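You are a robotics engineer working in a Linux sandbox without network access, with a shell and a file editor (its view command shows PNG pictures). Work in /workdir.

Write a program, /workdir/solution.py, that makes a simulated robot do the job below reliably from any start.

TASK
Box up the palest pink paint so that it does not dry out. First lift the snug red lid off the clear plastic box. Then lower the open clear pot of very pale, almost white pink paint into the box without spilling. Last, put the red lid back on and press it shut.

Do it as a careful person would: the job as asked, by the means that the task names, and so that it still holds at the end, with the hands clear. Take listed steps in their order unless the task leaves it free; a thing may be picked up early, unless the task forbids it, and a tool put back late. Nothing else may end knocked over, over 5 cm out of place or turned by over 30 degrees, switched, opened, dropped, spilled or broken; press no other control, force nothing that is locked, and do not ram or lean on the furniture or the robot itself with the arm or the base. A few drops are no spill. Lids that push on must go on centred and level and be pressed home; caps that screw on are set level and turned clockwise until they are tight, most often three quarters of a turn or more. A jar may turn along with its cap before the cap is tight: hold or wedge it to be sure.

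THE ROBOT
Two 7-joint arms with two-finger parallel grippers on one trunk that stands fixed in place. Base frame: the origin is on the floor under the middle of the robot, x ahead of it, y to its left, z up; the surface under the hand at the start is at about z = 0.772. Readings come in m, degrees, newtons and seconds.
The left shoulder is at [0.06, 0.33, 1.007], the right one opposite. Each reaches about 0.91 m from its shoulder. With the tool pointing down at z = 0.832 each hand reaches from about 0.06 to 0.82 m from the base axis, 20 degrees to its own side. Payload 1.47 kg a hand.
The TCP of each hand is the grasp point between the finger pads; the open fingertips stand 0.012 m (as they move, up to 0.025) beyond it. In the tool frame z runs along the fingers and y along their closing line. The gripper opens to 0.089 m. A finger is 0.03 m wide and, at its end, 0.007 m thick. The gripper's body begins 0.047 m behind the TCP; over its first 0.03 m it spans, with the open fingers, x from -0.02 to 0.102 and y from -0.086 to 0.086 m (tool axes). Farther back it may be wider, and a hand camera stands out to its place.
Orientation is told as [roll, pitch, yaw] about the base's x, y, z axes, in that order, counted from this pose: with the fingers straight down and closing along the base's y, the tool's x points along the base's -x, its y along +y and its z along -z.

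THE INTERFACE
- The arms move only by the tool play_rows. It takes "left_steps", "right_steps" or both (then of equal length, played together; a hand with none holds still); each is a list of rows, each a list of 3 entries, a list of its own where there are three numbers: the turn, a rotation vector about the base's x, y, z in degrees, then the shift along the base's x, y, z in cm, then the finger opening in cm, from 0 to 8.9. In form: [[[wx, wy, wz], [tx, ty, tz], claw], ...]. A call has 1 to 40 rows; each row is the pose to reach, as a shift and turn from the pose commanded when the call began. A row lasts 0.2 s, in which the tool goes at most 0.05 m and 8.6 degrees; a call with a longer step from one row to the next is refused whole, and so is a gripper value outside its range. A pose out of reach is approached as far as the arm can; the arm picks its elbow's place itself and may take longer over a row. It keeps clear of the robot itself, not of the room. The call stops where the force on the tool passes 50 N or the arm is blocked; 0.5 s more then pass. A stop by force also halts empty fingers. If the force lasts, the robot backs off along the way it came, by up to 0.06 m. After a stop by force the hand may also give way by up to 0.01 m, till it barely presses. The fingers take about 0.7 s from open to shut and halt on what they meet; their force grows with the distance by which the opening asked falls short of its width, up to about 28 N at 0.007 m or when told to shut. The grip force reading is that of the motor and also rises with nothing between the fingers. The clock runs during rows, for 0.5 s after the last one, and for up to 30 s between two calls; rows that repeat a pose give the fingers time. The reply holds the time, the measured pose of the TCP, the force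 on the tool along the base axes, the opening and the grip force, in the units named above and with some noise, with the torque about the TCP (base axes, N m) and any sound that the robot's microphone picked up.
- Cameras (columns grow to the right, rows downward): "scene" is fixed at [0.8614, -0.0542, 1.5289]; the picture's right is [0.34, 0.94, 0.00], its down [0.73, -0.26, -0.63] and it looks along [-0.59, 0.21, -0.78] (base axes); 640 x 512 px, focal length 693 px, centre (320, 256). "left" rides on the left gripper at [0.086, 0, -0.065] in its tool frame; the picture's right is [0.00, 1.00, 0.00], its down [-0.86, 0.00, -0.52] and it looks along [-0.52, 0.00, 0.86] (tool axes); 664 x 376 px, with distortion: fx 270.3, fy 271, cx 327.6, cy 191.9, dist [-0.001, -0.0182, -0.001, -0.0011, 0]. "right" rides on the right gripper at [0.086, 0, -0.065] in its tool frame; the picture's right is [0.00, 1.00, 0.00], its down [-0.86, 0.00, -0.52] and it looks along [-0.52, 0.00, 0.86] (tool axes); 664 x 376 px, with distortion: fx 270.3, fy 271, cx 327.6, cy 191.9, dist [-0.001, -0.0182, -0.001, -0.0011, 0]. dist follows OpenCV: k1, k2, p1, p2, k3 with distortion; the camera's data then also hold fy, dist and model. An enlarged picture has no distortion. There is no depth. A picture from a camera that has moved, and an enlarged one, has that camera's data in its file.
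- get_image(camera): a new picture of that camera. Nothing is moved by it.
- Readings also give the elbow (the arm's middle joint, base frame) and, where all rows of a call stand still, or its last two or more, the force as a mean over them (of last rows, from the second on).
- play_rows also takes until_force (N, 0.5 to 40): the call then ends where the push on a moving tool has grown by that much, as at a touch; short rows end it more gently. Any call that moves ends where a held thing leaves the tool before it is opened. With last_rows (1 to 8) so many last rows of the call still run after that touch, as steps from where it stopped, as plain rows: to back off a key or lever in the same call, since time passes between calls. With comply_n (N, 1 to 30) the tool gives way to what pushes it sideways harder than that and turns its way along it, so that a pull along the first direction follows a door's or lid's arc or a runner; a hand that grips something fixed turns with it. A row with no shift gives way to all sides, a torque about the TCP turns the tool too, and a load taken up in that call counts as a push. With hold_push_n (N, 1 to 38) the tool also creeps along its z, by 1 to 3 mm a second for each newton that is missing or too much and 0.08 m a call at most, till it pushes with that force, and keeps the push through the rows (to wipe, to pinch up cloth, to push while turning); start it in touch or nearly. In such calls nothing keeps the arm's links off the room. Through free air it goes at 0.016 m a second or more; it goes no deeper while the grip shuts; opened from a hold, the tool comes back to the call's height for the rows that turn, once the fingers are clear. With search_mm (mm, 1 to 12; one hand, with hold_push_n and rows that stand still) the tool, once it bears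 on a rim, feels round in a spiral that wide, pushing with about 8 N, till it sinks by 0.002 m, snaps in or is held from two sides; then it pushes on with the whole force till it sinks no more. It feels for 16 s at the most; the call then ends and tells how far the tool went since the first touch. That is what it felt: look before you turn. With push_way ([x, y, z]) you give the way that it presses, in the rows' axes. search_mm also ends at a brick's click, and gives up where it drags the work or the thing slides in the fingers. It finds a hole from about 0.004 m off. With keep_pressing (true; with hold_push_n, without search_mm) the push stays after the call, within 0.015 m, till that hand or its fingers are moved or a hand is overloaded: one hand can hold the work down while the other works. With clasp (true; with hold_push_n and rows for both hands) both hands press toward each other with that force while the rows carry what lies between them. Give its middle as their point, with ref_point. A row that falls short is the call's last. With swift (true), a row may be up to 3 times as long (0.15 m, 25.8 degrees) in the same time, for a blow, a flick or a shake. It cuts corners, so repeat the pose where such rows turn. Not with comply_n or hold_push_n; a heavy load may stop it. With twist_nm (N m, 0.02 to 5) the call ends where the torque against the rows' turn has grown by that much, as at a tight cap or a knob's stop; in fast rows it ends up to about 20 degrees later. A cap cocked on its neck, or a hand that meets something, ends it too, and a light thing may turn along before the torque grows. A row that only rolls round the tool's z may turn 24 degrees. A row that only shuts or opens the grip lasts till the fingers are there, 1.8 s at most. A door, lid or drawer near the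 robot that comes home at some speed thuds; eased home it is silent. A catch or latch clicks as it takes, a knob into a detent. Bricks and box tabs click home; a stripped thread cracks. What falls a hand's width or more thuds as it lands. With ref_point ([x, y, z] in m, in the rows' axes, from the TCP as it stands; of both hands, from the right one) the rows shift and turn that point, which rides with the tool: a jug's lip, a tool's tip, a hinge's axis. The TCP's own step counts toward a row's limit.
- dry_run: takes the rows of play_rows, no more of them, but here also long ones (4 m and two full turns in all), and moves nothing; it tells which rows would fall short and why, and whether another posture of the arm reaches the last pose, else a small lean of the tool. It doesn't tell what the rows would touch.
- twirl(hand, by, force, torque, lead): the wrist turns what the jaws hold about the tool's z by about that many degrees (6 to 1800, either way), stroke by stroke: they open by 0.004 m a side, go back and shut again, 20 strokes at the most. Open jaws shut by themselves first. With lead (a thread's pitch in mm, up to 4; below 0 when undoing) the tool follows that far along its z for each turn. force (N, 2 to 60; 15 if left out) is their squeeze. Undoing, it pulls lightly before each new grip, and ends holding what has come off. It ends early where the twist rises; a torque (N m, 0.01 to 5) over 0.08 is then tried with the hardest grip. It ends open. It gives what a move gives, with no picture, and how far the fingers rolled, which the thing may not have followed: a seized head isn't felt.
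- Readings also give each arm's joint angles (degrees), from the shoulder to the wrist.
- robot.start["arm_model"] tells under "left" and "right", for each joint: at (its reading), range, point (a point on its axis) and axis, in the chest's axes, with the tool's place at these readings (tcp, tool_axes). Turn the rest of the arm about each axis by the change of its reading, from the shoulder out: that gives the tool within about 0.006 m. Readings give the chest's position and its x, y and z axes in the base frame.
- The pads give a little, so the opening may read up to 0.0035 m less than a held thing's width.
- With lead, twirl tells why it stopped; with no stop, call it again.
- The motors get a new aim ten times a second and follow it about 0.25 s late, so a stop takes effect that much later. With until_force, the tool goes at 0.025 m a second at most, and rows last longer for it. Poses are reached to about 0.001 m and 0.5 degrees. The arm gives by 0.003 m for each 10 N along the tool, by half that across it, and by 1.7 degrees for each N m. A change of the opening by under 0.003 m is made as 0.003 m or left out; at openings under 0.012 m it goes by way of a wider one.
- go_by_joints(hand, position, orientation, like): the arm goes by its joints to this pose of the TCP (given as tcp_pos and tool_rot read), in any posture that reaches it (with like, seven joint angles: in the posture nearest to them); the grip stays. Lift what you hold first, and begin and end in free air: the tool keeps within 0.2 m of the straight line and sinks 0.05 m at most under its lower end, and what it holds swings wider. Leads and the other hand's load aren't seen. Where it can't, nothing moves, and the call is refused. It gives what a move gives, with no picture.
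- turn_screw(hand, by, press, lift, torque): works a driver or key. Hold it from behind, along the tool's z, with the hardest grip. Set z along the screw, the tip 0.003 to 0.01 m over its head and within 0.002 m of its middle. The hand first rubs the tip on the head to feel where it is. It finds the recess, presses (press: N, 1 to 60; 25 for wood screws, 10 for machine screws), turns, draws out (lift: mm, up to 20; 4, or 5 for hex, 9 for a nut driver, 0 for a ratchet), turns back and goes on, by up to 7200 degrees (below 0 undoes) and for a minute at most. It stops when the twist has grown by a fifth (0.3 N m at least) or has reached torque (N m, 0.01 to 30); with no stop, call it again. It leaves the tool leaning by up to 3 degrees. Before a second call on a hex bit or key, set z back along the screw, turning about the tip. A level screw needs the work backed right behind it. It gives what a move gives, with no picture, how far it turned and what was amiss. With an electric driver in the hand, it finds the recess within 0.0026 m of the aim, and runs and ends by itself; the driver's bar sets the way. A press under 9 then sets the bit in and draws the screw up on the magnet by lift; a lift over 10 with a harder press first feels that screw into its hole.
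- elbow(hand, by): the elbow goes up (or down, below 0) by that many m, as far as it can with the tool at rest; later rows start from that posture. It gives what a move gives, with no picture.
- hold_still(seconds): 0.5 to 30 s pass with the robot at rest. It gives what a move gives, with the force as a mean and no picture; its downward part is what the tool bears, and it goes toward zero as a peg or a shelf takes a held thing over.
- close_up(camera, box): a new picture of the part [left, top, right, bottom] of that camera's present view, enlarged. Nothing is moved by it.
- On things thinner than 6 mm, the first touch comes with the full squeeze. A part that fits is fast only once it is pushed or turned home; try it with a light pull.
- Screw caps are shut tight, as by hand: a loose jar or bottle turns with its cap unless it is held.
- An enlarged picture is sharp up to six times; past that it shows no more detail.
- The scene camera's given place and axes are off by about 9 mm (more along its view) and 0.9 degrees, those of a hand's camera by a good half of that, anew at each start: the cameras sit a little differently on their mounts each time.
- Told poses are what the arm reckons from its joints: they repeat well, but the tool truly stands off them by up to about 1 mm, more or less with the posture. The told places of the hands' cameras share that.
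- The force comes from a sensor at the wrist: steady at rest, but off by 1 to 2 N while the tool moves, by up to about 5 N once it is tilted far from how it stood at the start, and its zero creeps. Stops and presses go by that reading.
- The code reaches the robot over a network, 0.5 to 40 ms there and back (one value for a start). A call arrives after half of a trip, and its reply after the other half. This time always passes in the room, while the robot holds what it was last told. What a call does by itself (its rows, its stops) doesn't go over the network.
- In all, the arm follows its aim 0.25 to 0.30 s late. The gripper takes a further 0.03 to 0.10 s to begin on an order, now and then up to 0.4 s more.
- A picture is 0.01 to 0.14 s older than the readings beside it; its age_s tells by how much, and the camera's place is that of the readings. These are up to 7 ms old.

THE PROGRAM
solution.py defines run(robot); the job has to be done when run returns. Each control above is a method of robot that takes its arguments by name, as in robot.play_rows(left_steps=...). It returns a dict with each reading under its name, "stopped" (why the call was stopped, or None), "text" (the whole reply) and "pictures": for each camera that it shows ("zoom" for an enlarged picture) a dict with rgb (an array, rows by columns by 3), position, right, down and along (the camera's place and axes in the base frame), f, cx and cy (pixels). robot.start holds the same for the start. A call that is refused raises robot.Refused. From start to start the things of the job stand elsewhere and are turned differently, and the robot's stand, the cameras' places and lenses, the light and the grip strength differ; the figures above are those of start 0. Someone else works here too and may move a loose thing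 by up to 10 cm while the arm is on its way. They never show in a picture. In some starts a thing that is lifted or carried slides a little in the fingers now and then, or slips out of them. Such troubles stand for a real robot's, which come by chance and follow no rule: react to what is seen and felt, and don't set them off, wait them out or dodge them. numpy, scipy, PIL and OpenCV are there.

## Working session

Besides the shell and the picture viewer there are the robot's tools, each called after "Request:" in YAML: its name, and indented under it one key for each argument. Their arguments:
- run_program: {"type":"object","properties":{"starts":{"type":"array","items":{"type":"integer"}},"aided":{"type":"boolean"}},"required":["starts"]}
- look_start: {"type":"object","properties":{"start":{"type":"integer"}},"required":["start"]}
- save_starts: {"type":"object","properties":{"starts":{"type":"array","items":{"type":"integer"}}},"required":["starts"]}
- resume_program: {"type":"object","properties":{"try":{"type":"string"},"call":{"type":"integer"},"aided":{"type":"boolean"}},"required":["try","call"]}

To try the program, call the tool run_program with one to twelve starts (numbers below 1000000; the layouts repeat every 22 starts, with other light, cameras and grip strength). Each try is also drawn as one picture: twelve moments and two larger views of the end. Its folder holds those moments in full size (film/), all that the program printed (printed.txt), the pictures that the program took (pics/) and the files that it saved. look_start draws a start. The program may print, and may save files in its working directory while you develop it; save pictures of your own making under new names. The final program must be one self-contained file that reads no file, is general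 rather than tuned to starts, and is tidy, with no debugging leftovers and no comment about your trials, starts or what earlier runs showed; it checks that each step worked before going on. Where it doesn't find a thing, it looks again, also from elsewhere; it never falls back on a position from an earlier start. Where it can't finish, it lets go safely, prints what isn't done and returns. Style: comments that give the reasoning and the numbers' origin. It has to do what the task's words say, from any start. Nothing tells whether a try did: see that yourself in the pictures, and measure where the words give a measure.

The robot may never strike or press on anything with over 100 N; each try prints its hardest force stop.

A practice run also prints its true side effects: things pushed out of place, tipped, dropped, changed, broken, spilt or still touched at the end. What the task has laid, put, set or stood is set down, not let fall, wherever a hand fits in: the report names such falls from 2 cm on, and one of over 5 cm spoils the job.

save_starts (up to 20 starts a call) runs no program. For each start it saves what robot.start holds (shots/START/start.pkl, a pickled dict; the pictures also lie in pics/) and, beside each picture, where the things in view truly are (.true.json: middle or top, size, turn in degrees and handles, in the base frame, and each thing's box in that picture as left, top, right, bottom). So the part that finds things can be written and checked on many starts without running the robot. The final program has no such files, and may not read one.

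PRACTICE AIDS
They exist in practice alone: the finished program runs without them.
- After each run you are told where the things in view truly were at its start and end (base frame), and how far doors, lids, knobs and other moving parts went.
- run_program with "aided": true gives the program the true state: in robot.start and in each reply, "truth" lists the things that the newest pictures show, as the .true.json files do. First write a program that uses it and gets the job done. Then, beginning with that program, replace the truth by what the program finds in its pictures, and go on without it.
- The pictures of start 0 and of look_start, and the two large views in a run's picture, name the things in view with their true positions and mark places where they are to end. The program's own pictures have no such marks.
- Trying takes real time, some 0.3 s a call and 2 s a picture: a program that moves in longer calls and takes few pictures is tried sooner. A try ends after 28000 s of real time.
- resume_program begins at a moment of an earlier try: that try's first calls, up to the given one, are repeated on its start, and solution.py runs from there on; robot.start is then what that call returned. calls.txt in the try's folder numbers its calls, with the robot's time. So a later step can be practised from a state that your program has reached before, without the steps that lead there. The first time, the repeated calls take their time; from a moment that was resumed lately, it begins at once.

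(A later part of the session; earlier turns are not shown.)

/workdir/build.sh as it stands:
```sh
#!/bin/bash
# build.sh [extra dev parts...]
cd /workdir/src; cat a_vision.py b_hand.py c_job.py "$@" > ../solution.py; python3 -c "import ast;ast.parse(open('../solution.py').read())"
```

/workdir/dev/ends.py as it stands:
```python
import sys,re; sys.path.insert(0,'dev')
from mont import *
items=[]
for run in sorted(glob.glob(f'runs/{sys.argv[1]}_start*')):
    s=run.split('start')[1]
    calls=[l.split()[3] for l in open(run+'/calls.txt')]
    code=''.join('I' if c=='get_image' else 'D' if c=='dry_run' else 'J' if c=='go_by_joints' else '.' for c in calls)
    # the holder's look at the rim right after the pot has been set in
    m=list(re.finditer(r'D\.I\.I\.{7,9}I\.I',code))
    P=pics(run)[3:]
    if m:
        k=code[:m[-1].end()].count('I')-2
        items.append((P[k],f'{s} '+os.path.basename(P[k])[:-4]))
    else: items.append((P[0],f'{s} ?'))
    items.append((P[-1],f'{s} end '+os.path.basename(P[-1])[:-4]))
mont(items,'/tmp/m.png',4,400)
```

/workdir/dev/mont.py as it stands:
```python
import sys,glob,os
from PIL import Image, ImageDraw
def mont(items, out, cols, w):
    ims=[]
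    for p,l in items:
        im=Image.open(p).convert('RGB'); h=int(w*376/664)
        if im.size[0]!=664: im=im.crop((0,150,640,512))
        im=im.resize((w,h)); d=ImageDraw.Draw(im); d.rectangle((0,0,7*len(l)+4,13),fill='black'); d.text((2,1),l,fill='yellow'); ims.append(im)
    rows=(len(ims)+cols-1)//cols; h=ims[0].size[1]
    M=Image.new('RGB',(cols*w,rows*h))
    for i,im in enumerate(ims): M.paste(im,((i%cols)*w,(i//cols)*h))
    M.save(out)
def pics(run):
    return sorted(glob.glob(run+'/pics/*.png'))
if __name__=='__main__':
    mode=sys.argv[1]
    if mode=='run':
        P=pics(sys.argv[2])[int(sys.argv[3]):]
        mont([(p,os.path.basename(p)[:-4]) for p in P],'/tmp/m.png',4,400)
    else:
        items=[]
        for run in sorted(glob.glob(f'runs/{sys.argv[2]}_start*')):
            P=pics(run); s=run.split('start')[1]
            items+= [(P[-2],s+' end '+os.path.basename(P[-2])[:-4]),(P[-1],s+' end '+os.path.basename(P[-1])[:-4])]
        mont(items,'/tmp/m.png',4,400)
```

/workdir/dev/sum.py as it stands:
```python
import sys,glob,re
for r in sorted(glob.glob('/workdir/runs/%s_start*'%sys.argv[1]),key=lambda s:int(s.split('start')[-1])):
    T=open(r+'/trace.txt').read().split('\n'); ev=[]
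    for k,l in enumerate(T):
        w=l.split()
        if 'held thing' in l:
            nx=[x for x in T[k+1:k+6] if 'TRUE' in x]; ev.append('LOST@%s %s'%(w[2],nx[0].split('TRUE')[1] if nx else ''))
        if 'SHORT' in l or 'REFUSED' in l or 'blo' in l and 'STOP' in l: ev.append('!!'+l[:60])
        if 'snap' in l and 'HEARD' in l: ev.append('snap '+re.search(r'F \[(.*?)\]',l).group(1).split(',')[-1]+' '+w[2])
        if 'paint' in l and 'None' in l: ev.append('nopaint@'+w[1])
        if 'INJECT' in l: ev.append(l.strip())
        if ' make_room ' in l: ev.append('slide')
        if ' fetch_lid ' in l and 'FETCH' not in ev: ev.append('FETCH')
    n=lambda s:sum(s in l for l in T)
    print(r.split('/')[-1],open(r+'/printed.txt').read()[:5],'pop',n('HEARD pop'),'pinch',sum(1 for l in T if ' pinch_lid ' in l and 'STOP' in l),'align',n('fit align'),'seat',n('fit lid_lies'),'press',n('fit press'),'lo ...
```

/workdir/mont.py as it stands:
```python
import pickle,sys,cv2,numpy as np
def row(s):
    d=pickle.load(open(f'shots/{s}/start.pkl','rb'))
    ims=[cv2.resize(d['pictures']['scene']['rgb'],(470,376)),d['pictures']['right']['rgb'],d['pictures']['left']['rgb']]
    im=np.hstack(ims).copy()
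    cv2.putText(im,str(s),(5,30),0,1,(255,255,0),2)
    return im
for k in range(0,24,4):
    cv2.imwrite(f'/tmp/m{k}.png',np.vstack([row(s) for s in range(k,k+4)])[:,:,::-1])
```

Request:
run_program:
  starts: [16,23,26,42,30,36]
  aided: true

```text
start 16: the program ran to its end; ended at 171 s after 136 calls; force stops 0; side effects: none; picture: runs/045_start16/film.png
truly, at the start (base frame, m): odds box middle [0.53, -0.05, 0.802], turned 0.0 degrees; pot of pale pink paint middle [0.669, 0.058, 0.799], turned 93.0 degrees; lid middle [0.53, -0.05, 0.831], turned 0.0 degrees
truly, at the end (base frame, m): odds box middle [0.531, -0.051, 0.802], turned 0.0 degrees; lid middle [0.531, -0.051, 0.831], turned 0.0 degrees; finished canvas middle [0.57, 0.38, 0.756], turned -99.0 degrees; pot of cobalt paint middle [0.731, 0.386, 0.775], turned -131.0 degrees; pot of violet paint middle [0.777, -0.095, 0.799], turned -143.0 degrees; pot of violet paint middle [0.771, 0.069, 0.799], turned -139.0 degrees; sheet of paper middle [0.55, 0.64, 0.748], its own corners [[0.471, 0.741, 0.748], [0.482, 0.531, 0.749], [0.63, 0.539, 0.748], [0.619, 0.749, 0.748]], 100% lying open; pot of cobalt paint middle [0.813, 0.387, 0.775], turned -109.0 degrees; cup of sky blue paint middle [0.799, 0.483, 0.775], turned -126.0 degrees; pot of cobalt paint middle [0.817, 0.301, 0.775], turned -141.0 degrees; pot of violet paint middle [0.831, 0.012, 0.855], turned -121.0 degrees; pot lid middle [0.831, 0.011, 0.822], turned -125.0 degrees; pot of violet paint middle [0.831, 0.011, 0.799], turned -125.0 degrees
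Done: the pot is in the box and the lid is shut.
t 171.4

start 23: the program ran to its end; ended at 150 s after 106 calls; force stops 0; side effects: none; picture: runs/045_start23/film.png
truly, at the start (base frame, m): odds box middle [0.53, -0.05, 0.802], turned 0.0 degrees; pot of pale pink paint middle [0.661, -0.171, 0.799], turned -147.0 degrees; lid middle [0.53, -0.05, 0.831], turned 0.0 degrees
truly, at the end (base frame, m): odds box middle [0.53, -0.051, 0.802], turned 0.0 degrees; lid middle [0.53, -0.051, 0.831], turned 0.0 degrees; rinse jar middle [0.76, -0.345, 0.822], turned -90.0 degrees; pot of violet paint middle [0.777, -0.095, 0.799], turned -143.0 degrees; pot of violet paint middle [0.771, 0.069, 0.799], turned -139.0 degrees; canvas middle [0.785, -0.5, 0.78], turned -88.0 degrees; pot of violet paint middle [0.831, 0.012, 0.855], turned -121.0 degrees; pot lid middle [0.831, 0.011, 0.822], turned -125.0 degrees; pot of violet paint middle [0.831, 0.011, 0.799], turned -125.0 degrees
Done: the pot is in the box and the lid is shut.
t 150.3

start 26: the program ran to its end; ended at 169 s after 132 calls; force stops 0; side effects: none; picture: runs/045_start26/film.png
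truly, at the start (base frame, m): odds box middle [0.58, 0.0, 0.802], turned 0.0 degrees; pot of pale pink paint middle [0.67, 0.111, 0.799], turned 0.0 degrees; lid middle [0.58, 0.0, 0.831], turned 0.0 degrees; finished canvas middle [0.62, 0.43, 0.756], turned -99.0 degrees
truly, at the end (base frame, m): odds box middle [0.58, 0.001, 0.802], turned 0.0 degrees; lid middle [0.58, 0.001, 0.831], turned -1.0 degrees; finished canvas middle [0.62, 0.43, 0.756], turned -99.0 degrees; pot of violet paint middle [0.827, -0.045, 0.799], turned -143.0 degrees; pot of violet paint middle [0.821, 0.119, 0.799], turned -139.0 degrees; pot of cobalt paint middle [0.781, 0.436, 0.775], turned -131.0 degrees; pot of violet paint middle [0.881, 0.062, 0.855], turned -121.0 degrees; pot lid middle [0.881, 0.061, 0.822], turned -125.0 degrees; pot of violet paint middle [0.881, 0.061, 0.799], turned -125.0 degrees
Done: the pot is in the box and the lid is shut.
t 168.7

start 42: the program ran to its end; ended at 210 s after 177 calls; force stops 0; side effects: none; picture: runs/045_start42/film.png
truly, at the start (base frame, m): odds box middle [0.58, 0.05, 0.802], turned 0.0 degrees; pot of pale pink paint middle [0.723, -0.071, 0.799], turned -159.0 degrees; lid middle [0.58, 0.05, 0.831], turned 0.0 degrees
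truly, at the end (base frame, m): odds box middle [0.58, 0.05, 0.802], turned 0.0 degrees; lid middle [0.58, 0.05, 0.831], turned 1.0 degrees; pot of violet paint middle [0.827, 0.005, 0.799], turned -143.0 degrees; pot of violet paint middle [0.821, 0.169, 0.799], turned -139.0 degrees; rinse jar middle [0.81, -0.245, 0.822], turned -90.0 degrees; canvas middle [0.835, -0.4, 0.78], turned -88.0 degrees; pot of violet paint middle [0.881, 0.112, 0.855], turned -121.0 degrees; pot lid middle [0.881, 0.111, 0.822], turned -125.0 degrees; pot of violet paint middle [0.881, 0.111, 0.799], turned -125.0 degrees
Done: the pot is in the box and the lid is shut.
t 210.4

start 30: the program ran to its end; ended at 167 s after 129 calls; force stops 0; side effects: none; picture: runs/045_start30/film.png
truly, at the start (base frame, m): odds box middle [0.48, 0.0, 0.802], turned 0.0 degrees; pot of pale pink paint middle [0.573, 0.15, 0.799], turned -51.0 degrees; lid middle [0.48, 0.0, 0.831], turned 0.0 degrees; finished canvas middle [0.52, 0.43, 0.756], turned -99.0 degrees; pot of violet paint middle [0.721, 0.119, 0.799], turned -139.0 degrees; pot of violet paint middle [0.781, 0.062, 0.855], turned -121.0 degrees
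truly, at the end (base frame, m): odds box middle [0.48, 0.0, 0.802], turned 0.0 degrees; lid middle [0.48, 0.0, 0.831], turned 0.0 degrees; finished canvas middle [0.52, 0.43, 0.756], turned -99.0 degrees; pot of cobalt paint middle [0.681, 0.436, 0.775], turned -131.0 degrees; pot of cobalt paint middle [0.767, 0.351, 0.775], turned -141.0 degrees; pot of violet paint middle [0.727, -0.045, 0.799], turned -143.0 degrees; pot of cobalt paint middle [0.763, 0.437, 0.775], turned -109.0 degrees; pot of violet paint middle [0.721, 0.119, 0.799], turned -139.0 degrees; cup of sky blue paint middle [0.749, 0.533, 0.775], turned -126.0 degrees; pot of violet paint middle [0.781, 0.062, 0.855], turned -121.0 degrees; pot lid middle [0.781, 0.061, 0.822], turned -125.0 degrees; pot of violet paint middle [0.781, 0.061, 0.799], turned -125.0 degrees; sheet of paper middle [0.5, 0.69, 0.748], its own corners [[0.421, 0.791, 0.748], [0.432, 0.581, 0.749], [0.58, 0.589, 0.748], [0.569, 0.799, 0.748]], 100% lying open
Done: the pot is in the box and the lid is shut.
t 166.8

start 36: the program ran to its end; ended at 203 s after 182 calls; force stops 0; side effects: none; picture: runs/045_start36/film.png
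truly, at the start (base frame, m): odds box middle [0.53, 0.05, 0.802], turned 0.0 degrees; pot of pale pink paint middle [0.635, -0.057, 0.799], turned 77.0 degrees; lid middle [0.53, 0.05, 0.831], turned 0.0 degrees; rinse jar middle [0.76, -0.245, 0.822], turned -90.0 degrees
truly, at the end (base frame, m): odds box middle [0.53, 0.05, 0.802], turned 1.0 degrees; lid middle [0.53, 0.05, 0.831], turned 1.0 degrees; rinse jar middle [0.76, -0.245, 0.822], turned -90.0 degrees; pot of violet paint middle [0.777, 0.005, 0.799], turned -143.0 degrees; canvas middle [0.785, -0.4, 0.78], turned -88.0 degrees; pot of violet paint middle [0.771, 0.169, 0.799], turned -139.0 degrees; pot of violet paint middle [0.831, 0.112, 0.855], turned -121.0 degrees; pot lid middle [0.831, 0.111, 0.822], turned -125.0 degrees; pot of violet paint middle [0.831, 0.111, 0.799], turned -125.0 degrees; canvas middle [0.785, -0.58, 0.78], turned -93.0 degrees
Done: the pot is in the box and the lid is shut.
t 202.8
```

```bash
cd /workdir && ./build.sh; r=$(ls runs | tail -1 | cut -c1-3); python dev/sum.py $r; for d in runs/${r}_start*; do echo == $d; grep "BOX\|fit lid_lies" $d/trace.txt | sed 's/fit lid_lies_in_seat.*vs guess/seat/' | cut -c1-90; done
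```

```text
045_start16 Done: pop 1 pinch 3 align 6 seat 2 press 1 locate 4 ['nopaint@tie_cameras', 'INJECT bias 0 -0.0025 left', 'snap  27.0 press_lid']
045_start23 Done: pop 1 pinch 2 align 2 seat 1 press 1 locate 3 ['INJECT bias 0 0.0018 right', 'snap  29.3 press_lid']
045_start26 Done: pop 1 pinch 3 align 5 seat 2 press 1 locate 4 ['INJECT bias 0 0.0018 left', 'snap  26.4 press_lid']
045_start30 Done: pop 1 pinch 3 align 4 seat 2 press 1 locate 4 ['INJECT bias 0 -0.0025 left', 'snap  21.5 press_lid']
045_start36 Done: pop 1 pinch 5 align 10 seat 4 press 1 locate 6 ['LOST@park_lid  lid [0.535, 0.206, 0.785] yaw 0.0 tilt 3', 'INJECT bias 0.0025 0 right', 'LOST@lay_lid_on  lid [0.534, 0.054, 0.838] yaw -1.0 tilt 7', 'snap  26.6 press_lid']
045_start42 Done: pop 1 pinch 5 align 9 seat 3 press 1 locate 6 ['nopaint@tie_cameras', 'INJECT bias 0.0025 0 right', 'snap  18.1 press_lid']
== runs/045_start16
      BOX [530.9 -54.7 831.9 -0.3 0.1 0.3]
      seat [-0.5 -2.2 4.5 10.3 -0.1 -0.3] [0.84 0.87] 
      BOX [530.9 -53.7 831.9 -0.3 0.1 0.3]
      seat [0.1 0.4 -0.6 1.3 -0.2 -0.1] [0.66 0.83] 
== runs/045_start23
      BOX [531.9 -51.3 832.3 -0.3 0.1 -0.1]
      seat [-0.2 1.2 -0.7 0.2 0.0 0.2] [0.83 0.87] 
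== runs/045_start26
      BOX [581.1 1.9 832.6 -0.2 0.1 -0.1]
      seat [0.1 0.4 4.3 -8.6 -0.0 0.1] [0.92 0.94] 
      BOX [581.1 0.9 832.6 -0.2 0.1 -0.1]
      seat [-0.1 -1.2 -0.9 0.6 0.0 -0.3] [0.91 0.96] 
== runs/045_start30
      BOX [480.4 -2.9 829.8 -0.1 0.0 0.4]
      seat [-0.2 -2.9 4.3 9.9 0.1 -0.1] [0.91 0.9 ] 
      BOX [480.4 -1.9 829.8 -0.1 0.0 0.4]
      seat [-0.1 1.7 -0.7 0.1 0.0 -0.2] [0.9  0.97] 
== runs/045_start36
      BOX [534.4 50.8 828.5 -0.2 0.1 0.5]
      seat [-0.0 -0.1 3.5 0.1 4.4 -0.3] [0.44 0.9 ] 
      BOX [533.4 50.9 828.5 -0.2 0.1 0.5]
      seat [2.3 5.0 5.4 -6.9 3.1 -1.3] [0.56 0.86] 
      BOX [533.4 50.9 828.5 -0.2 0.1 0.5]
      seat [0.2 -0.2 3.6 0.2 4.3 -0.2] [0.54 0.9 ] 
      BOX [532.4 50.9 828.5 -0.2 0.1 0.5]
      seat [0.1 -0.2 -0.6 0.5 0.4 0.2] [0.65 0.74] 
== runs/045_start42
      BOX [583.2 49.8 831.7 -0.1 -0.0 0.6]
      seat [0.9 -1.2 7.5 5.8 5.3 0.2] [0.49 0.76] 
      BOX [582.5 50.5 831.7 -0.1 -0.0 0.6]
      seat [0.4 -0.7 3.5 -0.2 4.3 0.2] [0.36 0.81] 
      BOX [581.5 50.4 831.7 -0.1 -0.0 0.6]
      seat [-1.0 -0.9 -0.8 -0.6 0.0 0.2] [0.38 0.84] 
```

```bash
cd /workdir && ./build.sh && cp solution.py dev/final_v2.py && md5sum solution.py && wc -l solution.py && awk 'length>120' solution.py | wc -l && grep -n "open(\|pickle\|truth\|POT_LIFT\|INJECT" solution.py; python -m pyflakes solution.py 2>&1 | head; ls runs | grep -c "start22[0-2][0-9]$"; sed -n '/def lid_lies_in_seat/,/def press_lid/p' solution.py
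```

```text
72974683fa7c792b41bb01c78704059f  solution.py
964 solution.py
0
python3.13: No module named pyflakes
0
    def lid_lies_in_seat(self):
        """With its skirt round the rim the lid lies level and 2 mm high; on top of the rim, 5 mm or more."""
        found = fit(LID, [self.worker.look(), self.holder.look()], compose(self.box, pose(z=0.002)), LOOSE)
        error = relative(self.box, found.pose)
        if found.support.max() < 0.6 or max(abs(error[:2])) > 0.003:
            return False
        self.lid = found.pose
        if tilt(error) > 1.8:
            # Its high side has caught on the rim, so the next go aims further that way, by the lid's play of 1 mm.
            uphill = -rotation(error[3:])[:2, 2]
            self.box = compose(self.box, pose(*(0.001 * uphill / np.linalg.norm(uphill))))
            return False
        return error[2] < 0.0038

    def press_lid(self):
```

Request:
run_program:
  starts: [2200,2201,2202,2203,2204,2205,2206,2207,2208,2209,2210,2211]
  aided: false

```text
start 2200: the program ran to its end; ended at 145 s after 107 calls; force stops 0; side effects: none; picture: runs/046_start2200/film.png
truly, at the start (base frame, m): odds box middle [0.48, 0.05, 0.802], turned 0.0 degrees; pot of pale pink paint middle [0.59, 0.218, 0.799], turned 125.0 degrees; lid middle [0.48, 0.05, 0.831], turned 0.0 degrees; finished canvas middle [0.52, 0.48, 0.756], turned -99.0 degrees
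truly, at the end (base frame, m): odds box middle [0.48, 0.05, 0.802], turned 0.0 degrees; pot of pale pink paint middle [0.494, 0.051, 0.803], turned 125.0 degrees; lid middle [0.48, 0.05, 0.831], turned 0.0 degrees; finished canvas middle [0.52, 0.48, 0.756], turned -99.0 degrees; pot of cobalt paint middle [0.681, 0.486, 0.775], turned -131.0 degrees; pot of violet paint middle [0.721, 0.169, 0.799], turned -139.0 degrees; pot of cobalt paint middle [0.767, 0.402, 0.775], turned -141.0 degrees; pot of violet paint middle [0.727, 0.005, 0.799], turned -143.0 degrees; pot of cobalt paint middle [0.763, 0.487, 0.775], turned -109.0 degrees; pot of violet paint middle [0.781, 0.112, 0.855], turned -121.0 degrees; pot of violet paint middle [0.798, 0.186, 0.799], turned -137.0 degrees; cup of sky blue paint middle [0.749, 0.583, 0.775], turned -126.0 degrees; pot lid middle [0.781, 0.111, 0.822], turned -125.0 degrees; pot of violet paint middle [0.781, 0.111, 0.799], turned -125.0 degrees
Done: the pot is in the box and the lid is shut.

start 2201: the program ran to its end; ended at 150 s after 109 calls; force stops 0; side effects: none; picture: runs/046_start2201/film.png
truly, at the start (base frame, m): odds box middle [0.53, -0.05, 0.802], turned 0.0 degrees; pot of pale pink paint middle [0.661, -0.171, 0.799], turned -147.0 degrees; lid middle [0.53, -0.05, 0.831], turned 0.0 degrees
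truly, at the end (base frame, m): odds box middle [0.531, -0.051, 0.802], turned 0.0 degrees; lid middle [0.531, -0.051, 0.831], turned 0.0 degrees; rinse jar middle [0.76, -0.345, 0.822], turned -90.0 degrees; pot of violet paint middle [0.777, -0.095, 0.799], turned -143.0 degrees; pot of violet paint middle [0.771, 0.069, 0.799], turned -139.0 degrees; canvas middle [0.785, -0.5, 0.78], turned -88.0 degrees; pot of violet paint middle [0.831, 0.012, 0.855], turned -121.0 degrees; pot lid middle [0.831, 0.011, 0.822], turned -125.0 degrees; pot of violet paint middle [0.831, 0.011, 0.799], turned -125.0 degrees
Done: the pot is in the box and the lid is shut.

start 2202: the program ran to its end; ended at 147 s after 108 calls; force stops 0; side effects: none; picture: runs/046_start2202/film.png
truly, at the start (base frame, m): odds box middle [0.53, -0.05, 0.802], turned 0.0 degrees; pot of pale pink paint middle [0.679, -0.132, 0.799], turned 1.0 degrees; lid middle [0.53, -0.05, 0.831], turned 0.0 degrees
truly, at the end (base frame, m): odds box middle [0.53, -0.052, 0.802], turned 0.0 degrees; lid middle [0.53, -0.052, 0.831], turned 1.0 degrees; rinse jar middle [0.76, -0.345, 0.822], turned -90.0 degrees; pot of violet paint middle [0.777, -0.095, 0.799], turned -143.0 degrees; pot of violet paint middle [0.771, 0.069, 0.799], turned -139.0 degrees; canvas middle [0.785, -0.5, 0.78], turned -88.0 degrees; pot of violet paint middle [0.831, 0.012, 0.855], turned -121.0 degrees; pot lid middle [0.831, 0.011, 0.822], turned -125.0 degrees; pot of violet paint middle [0.831, 0.011, 0.799], turned -125.0 degrees
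Done: the pot is in the box and the lid is shut.

start 2203: the program ran to its end; ended at 148 s after 106 calls; force stops 0; side effects: none; picture: runs/046_start2203/film.png
truly, at the start (base frame, m): odds box middle [0.58, 0.0, 0.802], turned 0.0 degrees; pot of pale pink paint middle [0.635, -0.114, 0.799], turned -95.0 degrees; lid middle [0.58, 0.0, 0.831], turned 0.0 degrees
truly, at the end (base frame, m): odds box middle [0.581, -0.001, 0.802], turned 0.0 degrees; pot of pale pink paint middle [0.592, -0.001, 0.803], turned -95.0 degrees; lid middle [0.581, -0.001, 0.831], turned 0.0 degrees; pot of violet paint middle [0.827, -0.045, 0.799], turned -143.0 degrees; rinse jar middle [0.81, -0.295, 0.822], turned -90.0 degrees; pot of violet paint middle [0.821, 0.119, 0.799], turned -139.0 degrees; pot of violet paint middle [0.881, 0.062, 0.855], turned -121.0 degrees; pot lid middle [0.881, 0.061, 0.822], turned -125.0 degrees; canvas middle [0.835, -0.45, 0.78], turned -88.0 degrees; pot of violet paint middle [0.881, 0.061, 0.799], turned -125.0 degrees
Done: the pot is in the box and the lid is shut.

start 2204: the program ran to its end; ended at 151 s after 111 calls; force stops 0; side effects: none; picture: runs/046_start2204/film.png
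truly, at the start (base frame, m): odds box middle [0.58, 0.0, 0.802], turned 0.0 degrees; pot of pale pink paint middle [0.67, 0.111, 0.799], turned 0.0 degrees; lid middle [0.58, 0.0, 0.831], turned 0.0 degrees
truly, at the end (base frame, m): odds box middle [0.58, 0.001, 0.802], turned 0.0 degrees; lid middle [0.58, 0.001, 0.831], turned -1.0 degrees; finished canvas middle [0.62, 0.43, 0.756], turned -99.0 degrees; pot of violet paint middle [0.827, -0.045, 0.799], turned -143.0 degrees; pot of violet paint middle [0.821, 0.119, 0.799], turned -139.0 degrees; pot of cobalt paint middle [0.781, 0.436, 0.775], turned -131.0 degrees; pot of violet paint middle [0.881, 0.062, 0.855], turned -121.0 degrees; pot lid middle [0.881, 0.061, 0.822], turned -125.0 degrees; pot of violet paint middle [0.881, 0.061, 0.799], turned -125.0 degrees
Done: the pot is in the box and the lid is shut.

start 2205: the program ran to its end; ended at 145 s after 108 calls; force stops 0; side effects: none; picture: runs/046_start2205/film.png
truly, at the start (base frame, m): odds box middle [0.53, 0.0, 0.802], turned 0.0 degrees; pot of pale pink paint middle [0.67, -0.013, 0.799], turned 1.0 degrees; lid middle [0.53, 0.0, 0.831], turned 0.0 degrees; finished canvas middle [0.57, 0.43, 0.756], turned -99.0 degrees; pot of violet paint middle [0.771, 0.119, 0.799], turned -139.0 degrees
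truly, at the end (base frame, m): odds box middle [0.53, 0.0, 0.802], turned 0.0 degrees; lid middle [0.53, 0.0, 0.831], turned 0.0 degrees; rinse jar middle [0.76, -0.295, 0.822], turned -90.0 degrees; pot of violet paint middle [0.777, -0.045, 0.799], turned -143.0 degrees; pot of violet paint middle [0.771, 0.119, 0.799], turned -139.0 degrees; canvas middle [0.785, -0.45, 0.78], turned -88.0 degrees; pot of violet paint middle [0.831, 0.062, 0.855], turned -121.0 degrees; pot lid middle [0.831, 0.061, 0.822], turned -125.0 degrees; pot of violet paint middle [0.831, 0.061, 0.799], turned -125.0 degrees
Done: the pot is in the box and the lid is shut.

start 2206: the program ran to its end; ended at 146 s after 107 calls; force stops 0; side effects: none; picture: runs/046_start2206/film.png
truly, at the start (base frame, m): odds box middle [0.48, -0.05, 0.802], turned 0.0 degrees; pot of pale pink paint middle [0.558, 0.06, 0.799], turned 139.0 degrees; lid middle [0.48, -0.05, 0.831], turned 0.0 degrees; finished canvas middle [0.52, 0.38, 0.756], turned -99.0 degrees; pot of violet paint middle [0.721, 0.069, 0.799], turned -139.0 degrees; pot of cobalt paint middle [0.681, 0.386, 0.775], turned -131.0 degrees
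truly, at the end (base frame, m): odds box middle [0.481, -0.048, 0.802], turned -1.0 degrees; lid middle [0.481, -0.048, 0.831], turned -1.0 degrees; finished canvas middle [0.52, 0.38, 0.756], turned -99.0 degrees; pot of cobalt paint middle [0.681, 0.386, 0.775], turned -131.0 degrees; pot of cobalt paint middle [0.763, 0.387, 0.775], turned -109.0 degrees; pot of violet paint middle [0.727, -0.095, 0.799], turned -143.0 degrees; pot of cobalt paint middle [0.767, 0.302, 0.775], turned -141.0 degrees; cup of sky blue paint middle [0.749, 0.483, 0.775], turned -126.0 degrees; pot of violet paint middle [0.721, 0.069, 0.799], turned -139.0 degrees; sheet of paper middle [0.5, 0.64, 0.748], its own corners [[0.421, 0.741, 0.748], [0.432, 0.531, 0.749], [0.579, 0.539, 0.748], [0.568, 0.749, 0.748]], 100% lying open; pot of violet paint middle [0.781, 0.012, 0.855], turned -121.0 degrees; cup of sky blue paint middle [0.808, 0.569, 0.831], turned -121.0 degrees; pot lid middle [0.781, 0.011, 0.822], turned -125.0 degrees; cup of sky blue paint middle [0.824, 0.473, 0.775], turned -124.0 degrees; pot of violet paint middle [0.781, 0.011, 0.799], turned -125.0 degrees; cup lid middle [0.808, 0.568, 0.801], turned 49.0 degrees
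Done: the pot is in the box and the lid is shut.

start 2207: the program ran to its end; ended at 149 s after 108 calls; force stops 0; side effects: none; picture: runs/046_start2207/film.png
truly, at the start (base frame, m): odds box middle [0.48, 0.0, 0.802], turned 0.0 degrees; pot of pale pink paint middle [0.573, 0.203, 0.799], turned -14.0 degrees; lid middle [0.48, 0.0, 0.831], turned 0.0 degrees; rinse jar middle [0.71, -0.295, 0.822], turned -90.0 degrees; pot of violet paint middle [0.727, -0.045, 0.799], turned -143.0 degrees; pot of violet paint middle [0.781, 0.062, 0.855], turned -121.0 degrees; pot of violet paint middle [0.808, -0.133, 0.799], turned 28.0 degrees
truly, at the end (base frame, m): odds box middle [0.481, 0.001, 0.802], turned -1.0 degrees; lid middle [0.481, 0.001, 0.831], turned -1.0 degrees; finished canvas middle [0.52, 0.43, 0.756], turned -99.0 degrees; pot of cobalt paint middle [0.681, 0.436, 0.775], turned -131.0 degrees; pot of cobalt paint middle [0.767, 0.351, 0.775], turned -141.0 degrees; pot of violet paint middle [0.727, -0.045, 0.799], turned -143.0 degrees; pot of cobalt paint middle [0.763, 0.437, 0.775], turned -109.0 degrees; pot of violet paint middle [0.721, 0.119, 0.799], turned -139.0 degrees; cup of sky blue paint middle [0.749, 0.533, 0.775], turned -126.0 degrees; pot of violet paint middle [0.781, 0.062, 0.855], turned -121.0 degrees; pot lid middle [0.781, 0.061, 0.822], turned -125.0 degrees; pot of violet paint middle [0.781, 0.061, 0.799], turned -125.0 degrees; sheet of paper middle [0.5, 0.69, 0.748], its own corners [[0.421, 0.791, 0.748], [0.432, 0.581, 0.749], [0.58, 0.589, 0.748], [0.569, 0.799, 0.748]], 100% lying open
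Done: the pot is in the box and the lid is shut.

start 2208: the program ran to its end; ended at 174 s after 132 calls; force stops 0; side effects: none; picture: runs/046_start2208/film.png
truly, at the start (base frame, m): odds box middle [0.48, 0.0, 0.802], turned 0.0 degrees; pot of pale pink paint middle [0.573, 0.15, 0.799], turned -51.0 degrees; lid middle [0.48, 0.0, 0.831], turned 0.0 degrees; pot of violet paint middle [0.727, -0.045, 0.799], turned -143.0 degrees; rinse jar middle [0.71, -0.295, 0.822], turned -90.0 degrees; pot of violet paint middle [0.781, 0.062, 0.855], turned -121.0 degrees; pot lid middle [0.781, 0.061, 0.822], turned -125.0 degrees; pot of violet paint middle [0.721, 0.119, 0.799], turned -139.0 degrees; pot of violet paint middle [0.808, -0.133, 0.799], turned 28.0 degrees; pot of purple paint middle [0.803, -0.041, 0.799], turned -141.0 degrees
truly, at the end (base frame, m): odds box middle [0.481, 0.0, 0.802], turned 0.0 degrees; pot of pale pink paint middle [0.494, 0.0, 0.803], turned -51.0 degrees; lid middle [0.481, 0.0, 0.831], turned 0.0 degrees; finished canvas middle [0.52, 0.43, 0.756], turned -99.0 degrees; pot of cobalt paint middle [0.681, 0.436, 0.775], turned -131.0 degrees; pot of cobalt paint middle [0.767, 0.352, 0.775], turned -141.0 degrees; pot of violet paint middle [0.727, -0.045, 0.799], turned -143.0 degrees; pot of cobalt paint middle [0.763, 0.437, 0.775], turned -109.0 degrees; pot of violet paint middle [0.721, 0.119, 0.799], turned -139.0 degrees; cup of sky blue paint middle [0.749, 0.533, 0.775], turned -126.0 degrees; pot of violet paint middle [0.781, 0.062, 0.855], turned -121.0 degrees; pot lid middle [0.781, 0.061, 0.822], turned -125.0 degrees; pot of violet paint middle [0.781, 0.061, 0.799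], turned -125.0 degrees; sheet of paper middle [0.5, 0.69, 0.748], its own corners [[0.421, 0.791, 0.748], [0.432, 0.581, 0.749], [0.579, 0.589, 0.748], [0.568, 0.799, 0.748]], 100% lying open
Done: the pot is in the box and the lid is shut.

start 2209: the program ran to its end; ended at 181 s after 130 calls; force stops 0; side effects: none; picture: runs/046_start2209/film.png
truly, at the start (base frame, m): odds box middle [0.48, 0.0, 0.802], turned 0.0 degrees; pot of pale pink paint middle [0.521, 0.14, 0.799], turned 106.0 degrees; lid middle [0.48, 0.0, 0.831], turned 0.0 degrees
truly, at the end (base frame, m): odds box middle [0.481, 0.0, 0.802], turned -1.0 degrees; pot of pale pink paint middle [0.493, 0.0, 0.803], turned 105.0 degrees; lid middle [0.481, 0.0, 0.831], turned -1.0 degrees; finished canvas middle [0.52, 0.43, 0.756], turned -99.0 degrees; pot of cobalt paint middle [0.681, 0.436, 0.775], turned -131.0 degrees; pot of cobalt paint middle [0.767, 0.351, 0.775], turned -141.0 degrees; pot of violet paint middle [0.727, -0.045, 0.799], turned -143.0 degrees; pot of cobalt paint middle [0.763, 0.437, 0.775], turned -109.0 degrees; pot of violet paint middle [0.721, 0.119, 0.799], turned -139.0 degrees; cup of sky blue paint middle [0.749, 0.533, 0.775], turned -126.0 degrees; pot of violet paint middle [0.781, 0.062, 0.855], turned -121.0 degrees; pot lid middle [0.781, 0.061, 0.822], turned -125.0 degrees; pot of violet paint middle [0.781, 0.061, 0.799], turned -125.0 degrees; sheet of paper middle [0.5, 0.69, 0.748], its own corners [[0.421, 0.791, 0.748], [0.432, 0.581, 0.749], [0.58, 0.589, 0.748], [0.569, 0.799, 0.748]], 100% lying open
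Done: the pot is in the box and the lid is shut.

start 2210: the program ran to its end; ended at 148 s after 111 calls; force stops 0; side effects: none; picture: runs/046_start2210/film.png
truly, at the start (base frame, m): odds box middle [0.48, 0.0, 0.802], turned 0.0 degrees; pot of pale pink paint middle [0.584, 0.161, 0.799], turned -112.0 degrees; lid middle [0.48, 0.0, 0.831], turned 0.0 degrees
truly, at the end (base frame, m): odds box middle [0.481, 0.001, 0.802], turned -1.0 degrees; lid middle [0.481, 0.001, 0.831], turned -1.0 degrees; finished canvas middle [0.52, 0.43, 0.756], turned -99.0 degrees; pot of cobalt paint middle [0.681, 0.436, 0.775], turned -131.0 degrees; pot of cobalt paint middle [0.767, 0.351, 0.775], turned -141.0 degrees; pot of cobalt paint middle [0.763, 0.437, 0.775], turned -109.0 degrees; pot of violet paint middle [0.727, -0.045, 0.799], turned -143.0 degrees; pot of violet paint middle [0.721, 0.119, 0.799], turned -139.0 degrees; cup of sky blue paint middle [0.749, 0.533, 0.775], turned -126.0 degrees; pot of violet paint middle [0.781, 0.062, 0.855], turned -121.0 degrees; pot lid middle [0.781, 0.061, 0.822], turned -125.0 degrees; pot of violet paint middle [0.781, 0.061, 0.799], turned -125.0 degrees; sheet of paper middle [0.5, 0.69, 0.748], its own corners [[0.421, 0.791, 0.748], [0.432, 0.581, 0.749], [0.58, 0.589, 0.748], [0.569, 0.799, 0.748]], 100% lying open
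Done: the pot is in the box and the lid is shut.

start 2211: the program ran to its end; ended at 147 s after 104 calls; force stops 0; side effects: none; picture: runs/046_start2211/film.png
truly, at the start (base frame, m): odds box middle [0.48, 0.0, 0.802], turned 0.0 degrees; pot of pale pink paint middle [0.517, 0.15, 0.799], turned 34.0 degrees; lid middle [0.48, 0.0, 0.831], turned 0.0 degrees; finished canvas middle [0.52, 0.43, 0.756], turned -99.0 degrees; pot of violet paint middle [0.721, 0.119, 0.799], turned -139.0 degrees
truly, at the end (base frame, m): odds box middle [0.481, -0.001, 0.802], turned 0.0 degrees; lid middle [0.481, -0.001, 0.831], turned 0.0 degrees; finished canvas middle [0.52, 0.43, 0.756], turned -99.0 degrees; pot of cobalt paint middle [0.681, 0.436, 0.775], turned -131.0 degrees; pot of cobalt paint middle [0.767, 0.352, 0.775], turned -141.0 degrees; pot of cobalt paint middle [0.763, 0.437, 0.775], turned -109.0 degrees; pot of violet paint middle [0.727, -0.045, 0.799], turned -143.0 degrees; pot of violet paint middle [0.721, 0.119, 0.799], turned -139.0 degrees; cup of sky blue paint middle [0.749, 0.533, 0.775], turned -126.0 degrees; pot of violet paint middle [0.781, 0.062, 0.855], turned -121.0 degrees; pot lid middle [0.781, 0.061, 0.822], turned -125.0 degrees; pot of violet paint middle [0.781, 0.061, 0.799], turned -125.0 degrees; sheet of paper middle [0.5, 0.69, 0.748], its own corners [[0.421, 0.791, 0.748], [0.432, 0.581, 0.749], [0.579, 0.589, 0.748], [0.568, 0.799, 0.748]], 100% lying open
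Done: the pot is in the box and the lid is shut.
```

```bash
cd /workdir; for d in runs/046_start*; do echo ${d##*start} $(awk '{printf "%s", ($4=="get_image")?"I":($4=="dry_run")?"D":($4=="go_by_joints")?"J":"."}' $d/calls.txt | cut -c33-); done; sed -i 's/\\.{7,9}I\\.I/\\.{7,11}I\\.I/' dev/ends.py; python dev/ends.py 046
```

```text
2200 D.I................IID.I.I........I.ID.I.........II.II.II...II......II.J...
2201 D.I................IID.I.I........I.ID.I.........II.II.II...II........II.J...
2202 D.I................IID.I.I........I.ID.I.........II.II.II...II.......II.J...
2203 D.I................IID.I.I.......I.ID.I.........II.II...II.........II.J...
2204 D.I................IID.I.I.......I.ID.I.........II.II.II.II...II........II.J...
2205 D.I................IID.I.I........I.ID.I.........II.II.II...II.......II.J...
2206 D.I................IID.I.I.......I.ID.I.........II.II.II...II.......II.J...
2207 D.I................IID.I.I........I.ID.I.........II.II.II...II.......II.J...
2208 .IID.I................IID.I.I........I.ID.I.........II.II...II.ID.I.........II.II...II.......II.J...
2209 .IID.I................IID.I.I.......I.ID.I..........II.I.ID.I.........II.II.II...II........II.J...
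2210 D.I................IID.I.I........I.ID.I.........II.II.II.II...II.......II.J...
2211 D.I................IID.I.I.......I.ID.I.........II.II...II.......II.J...
```

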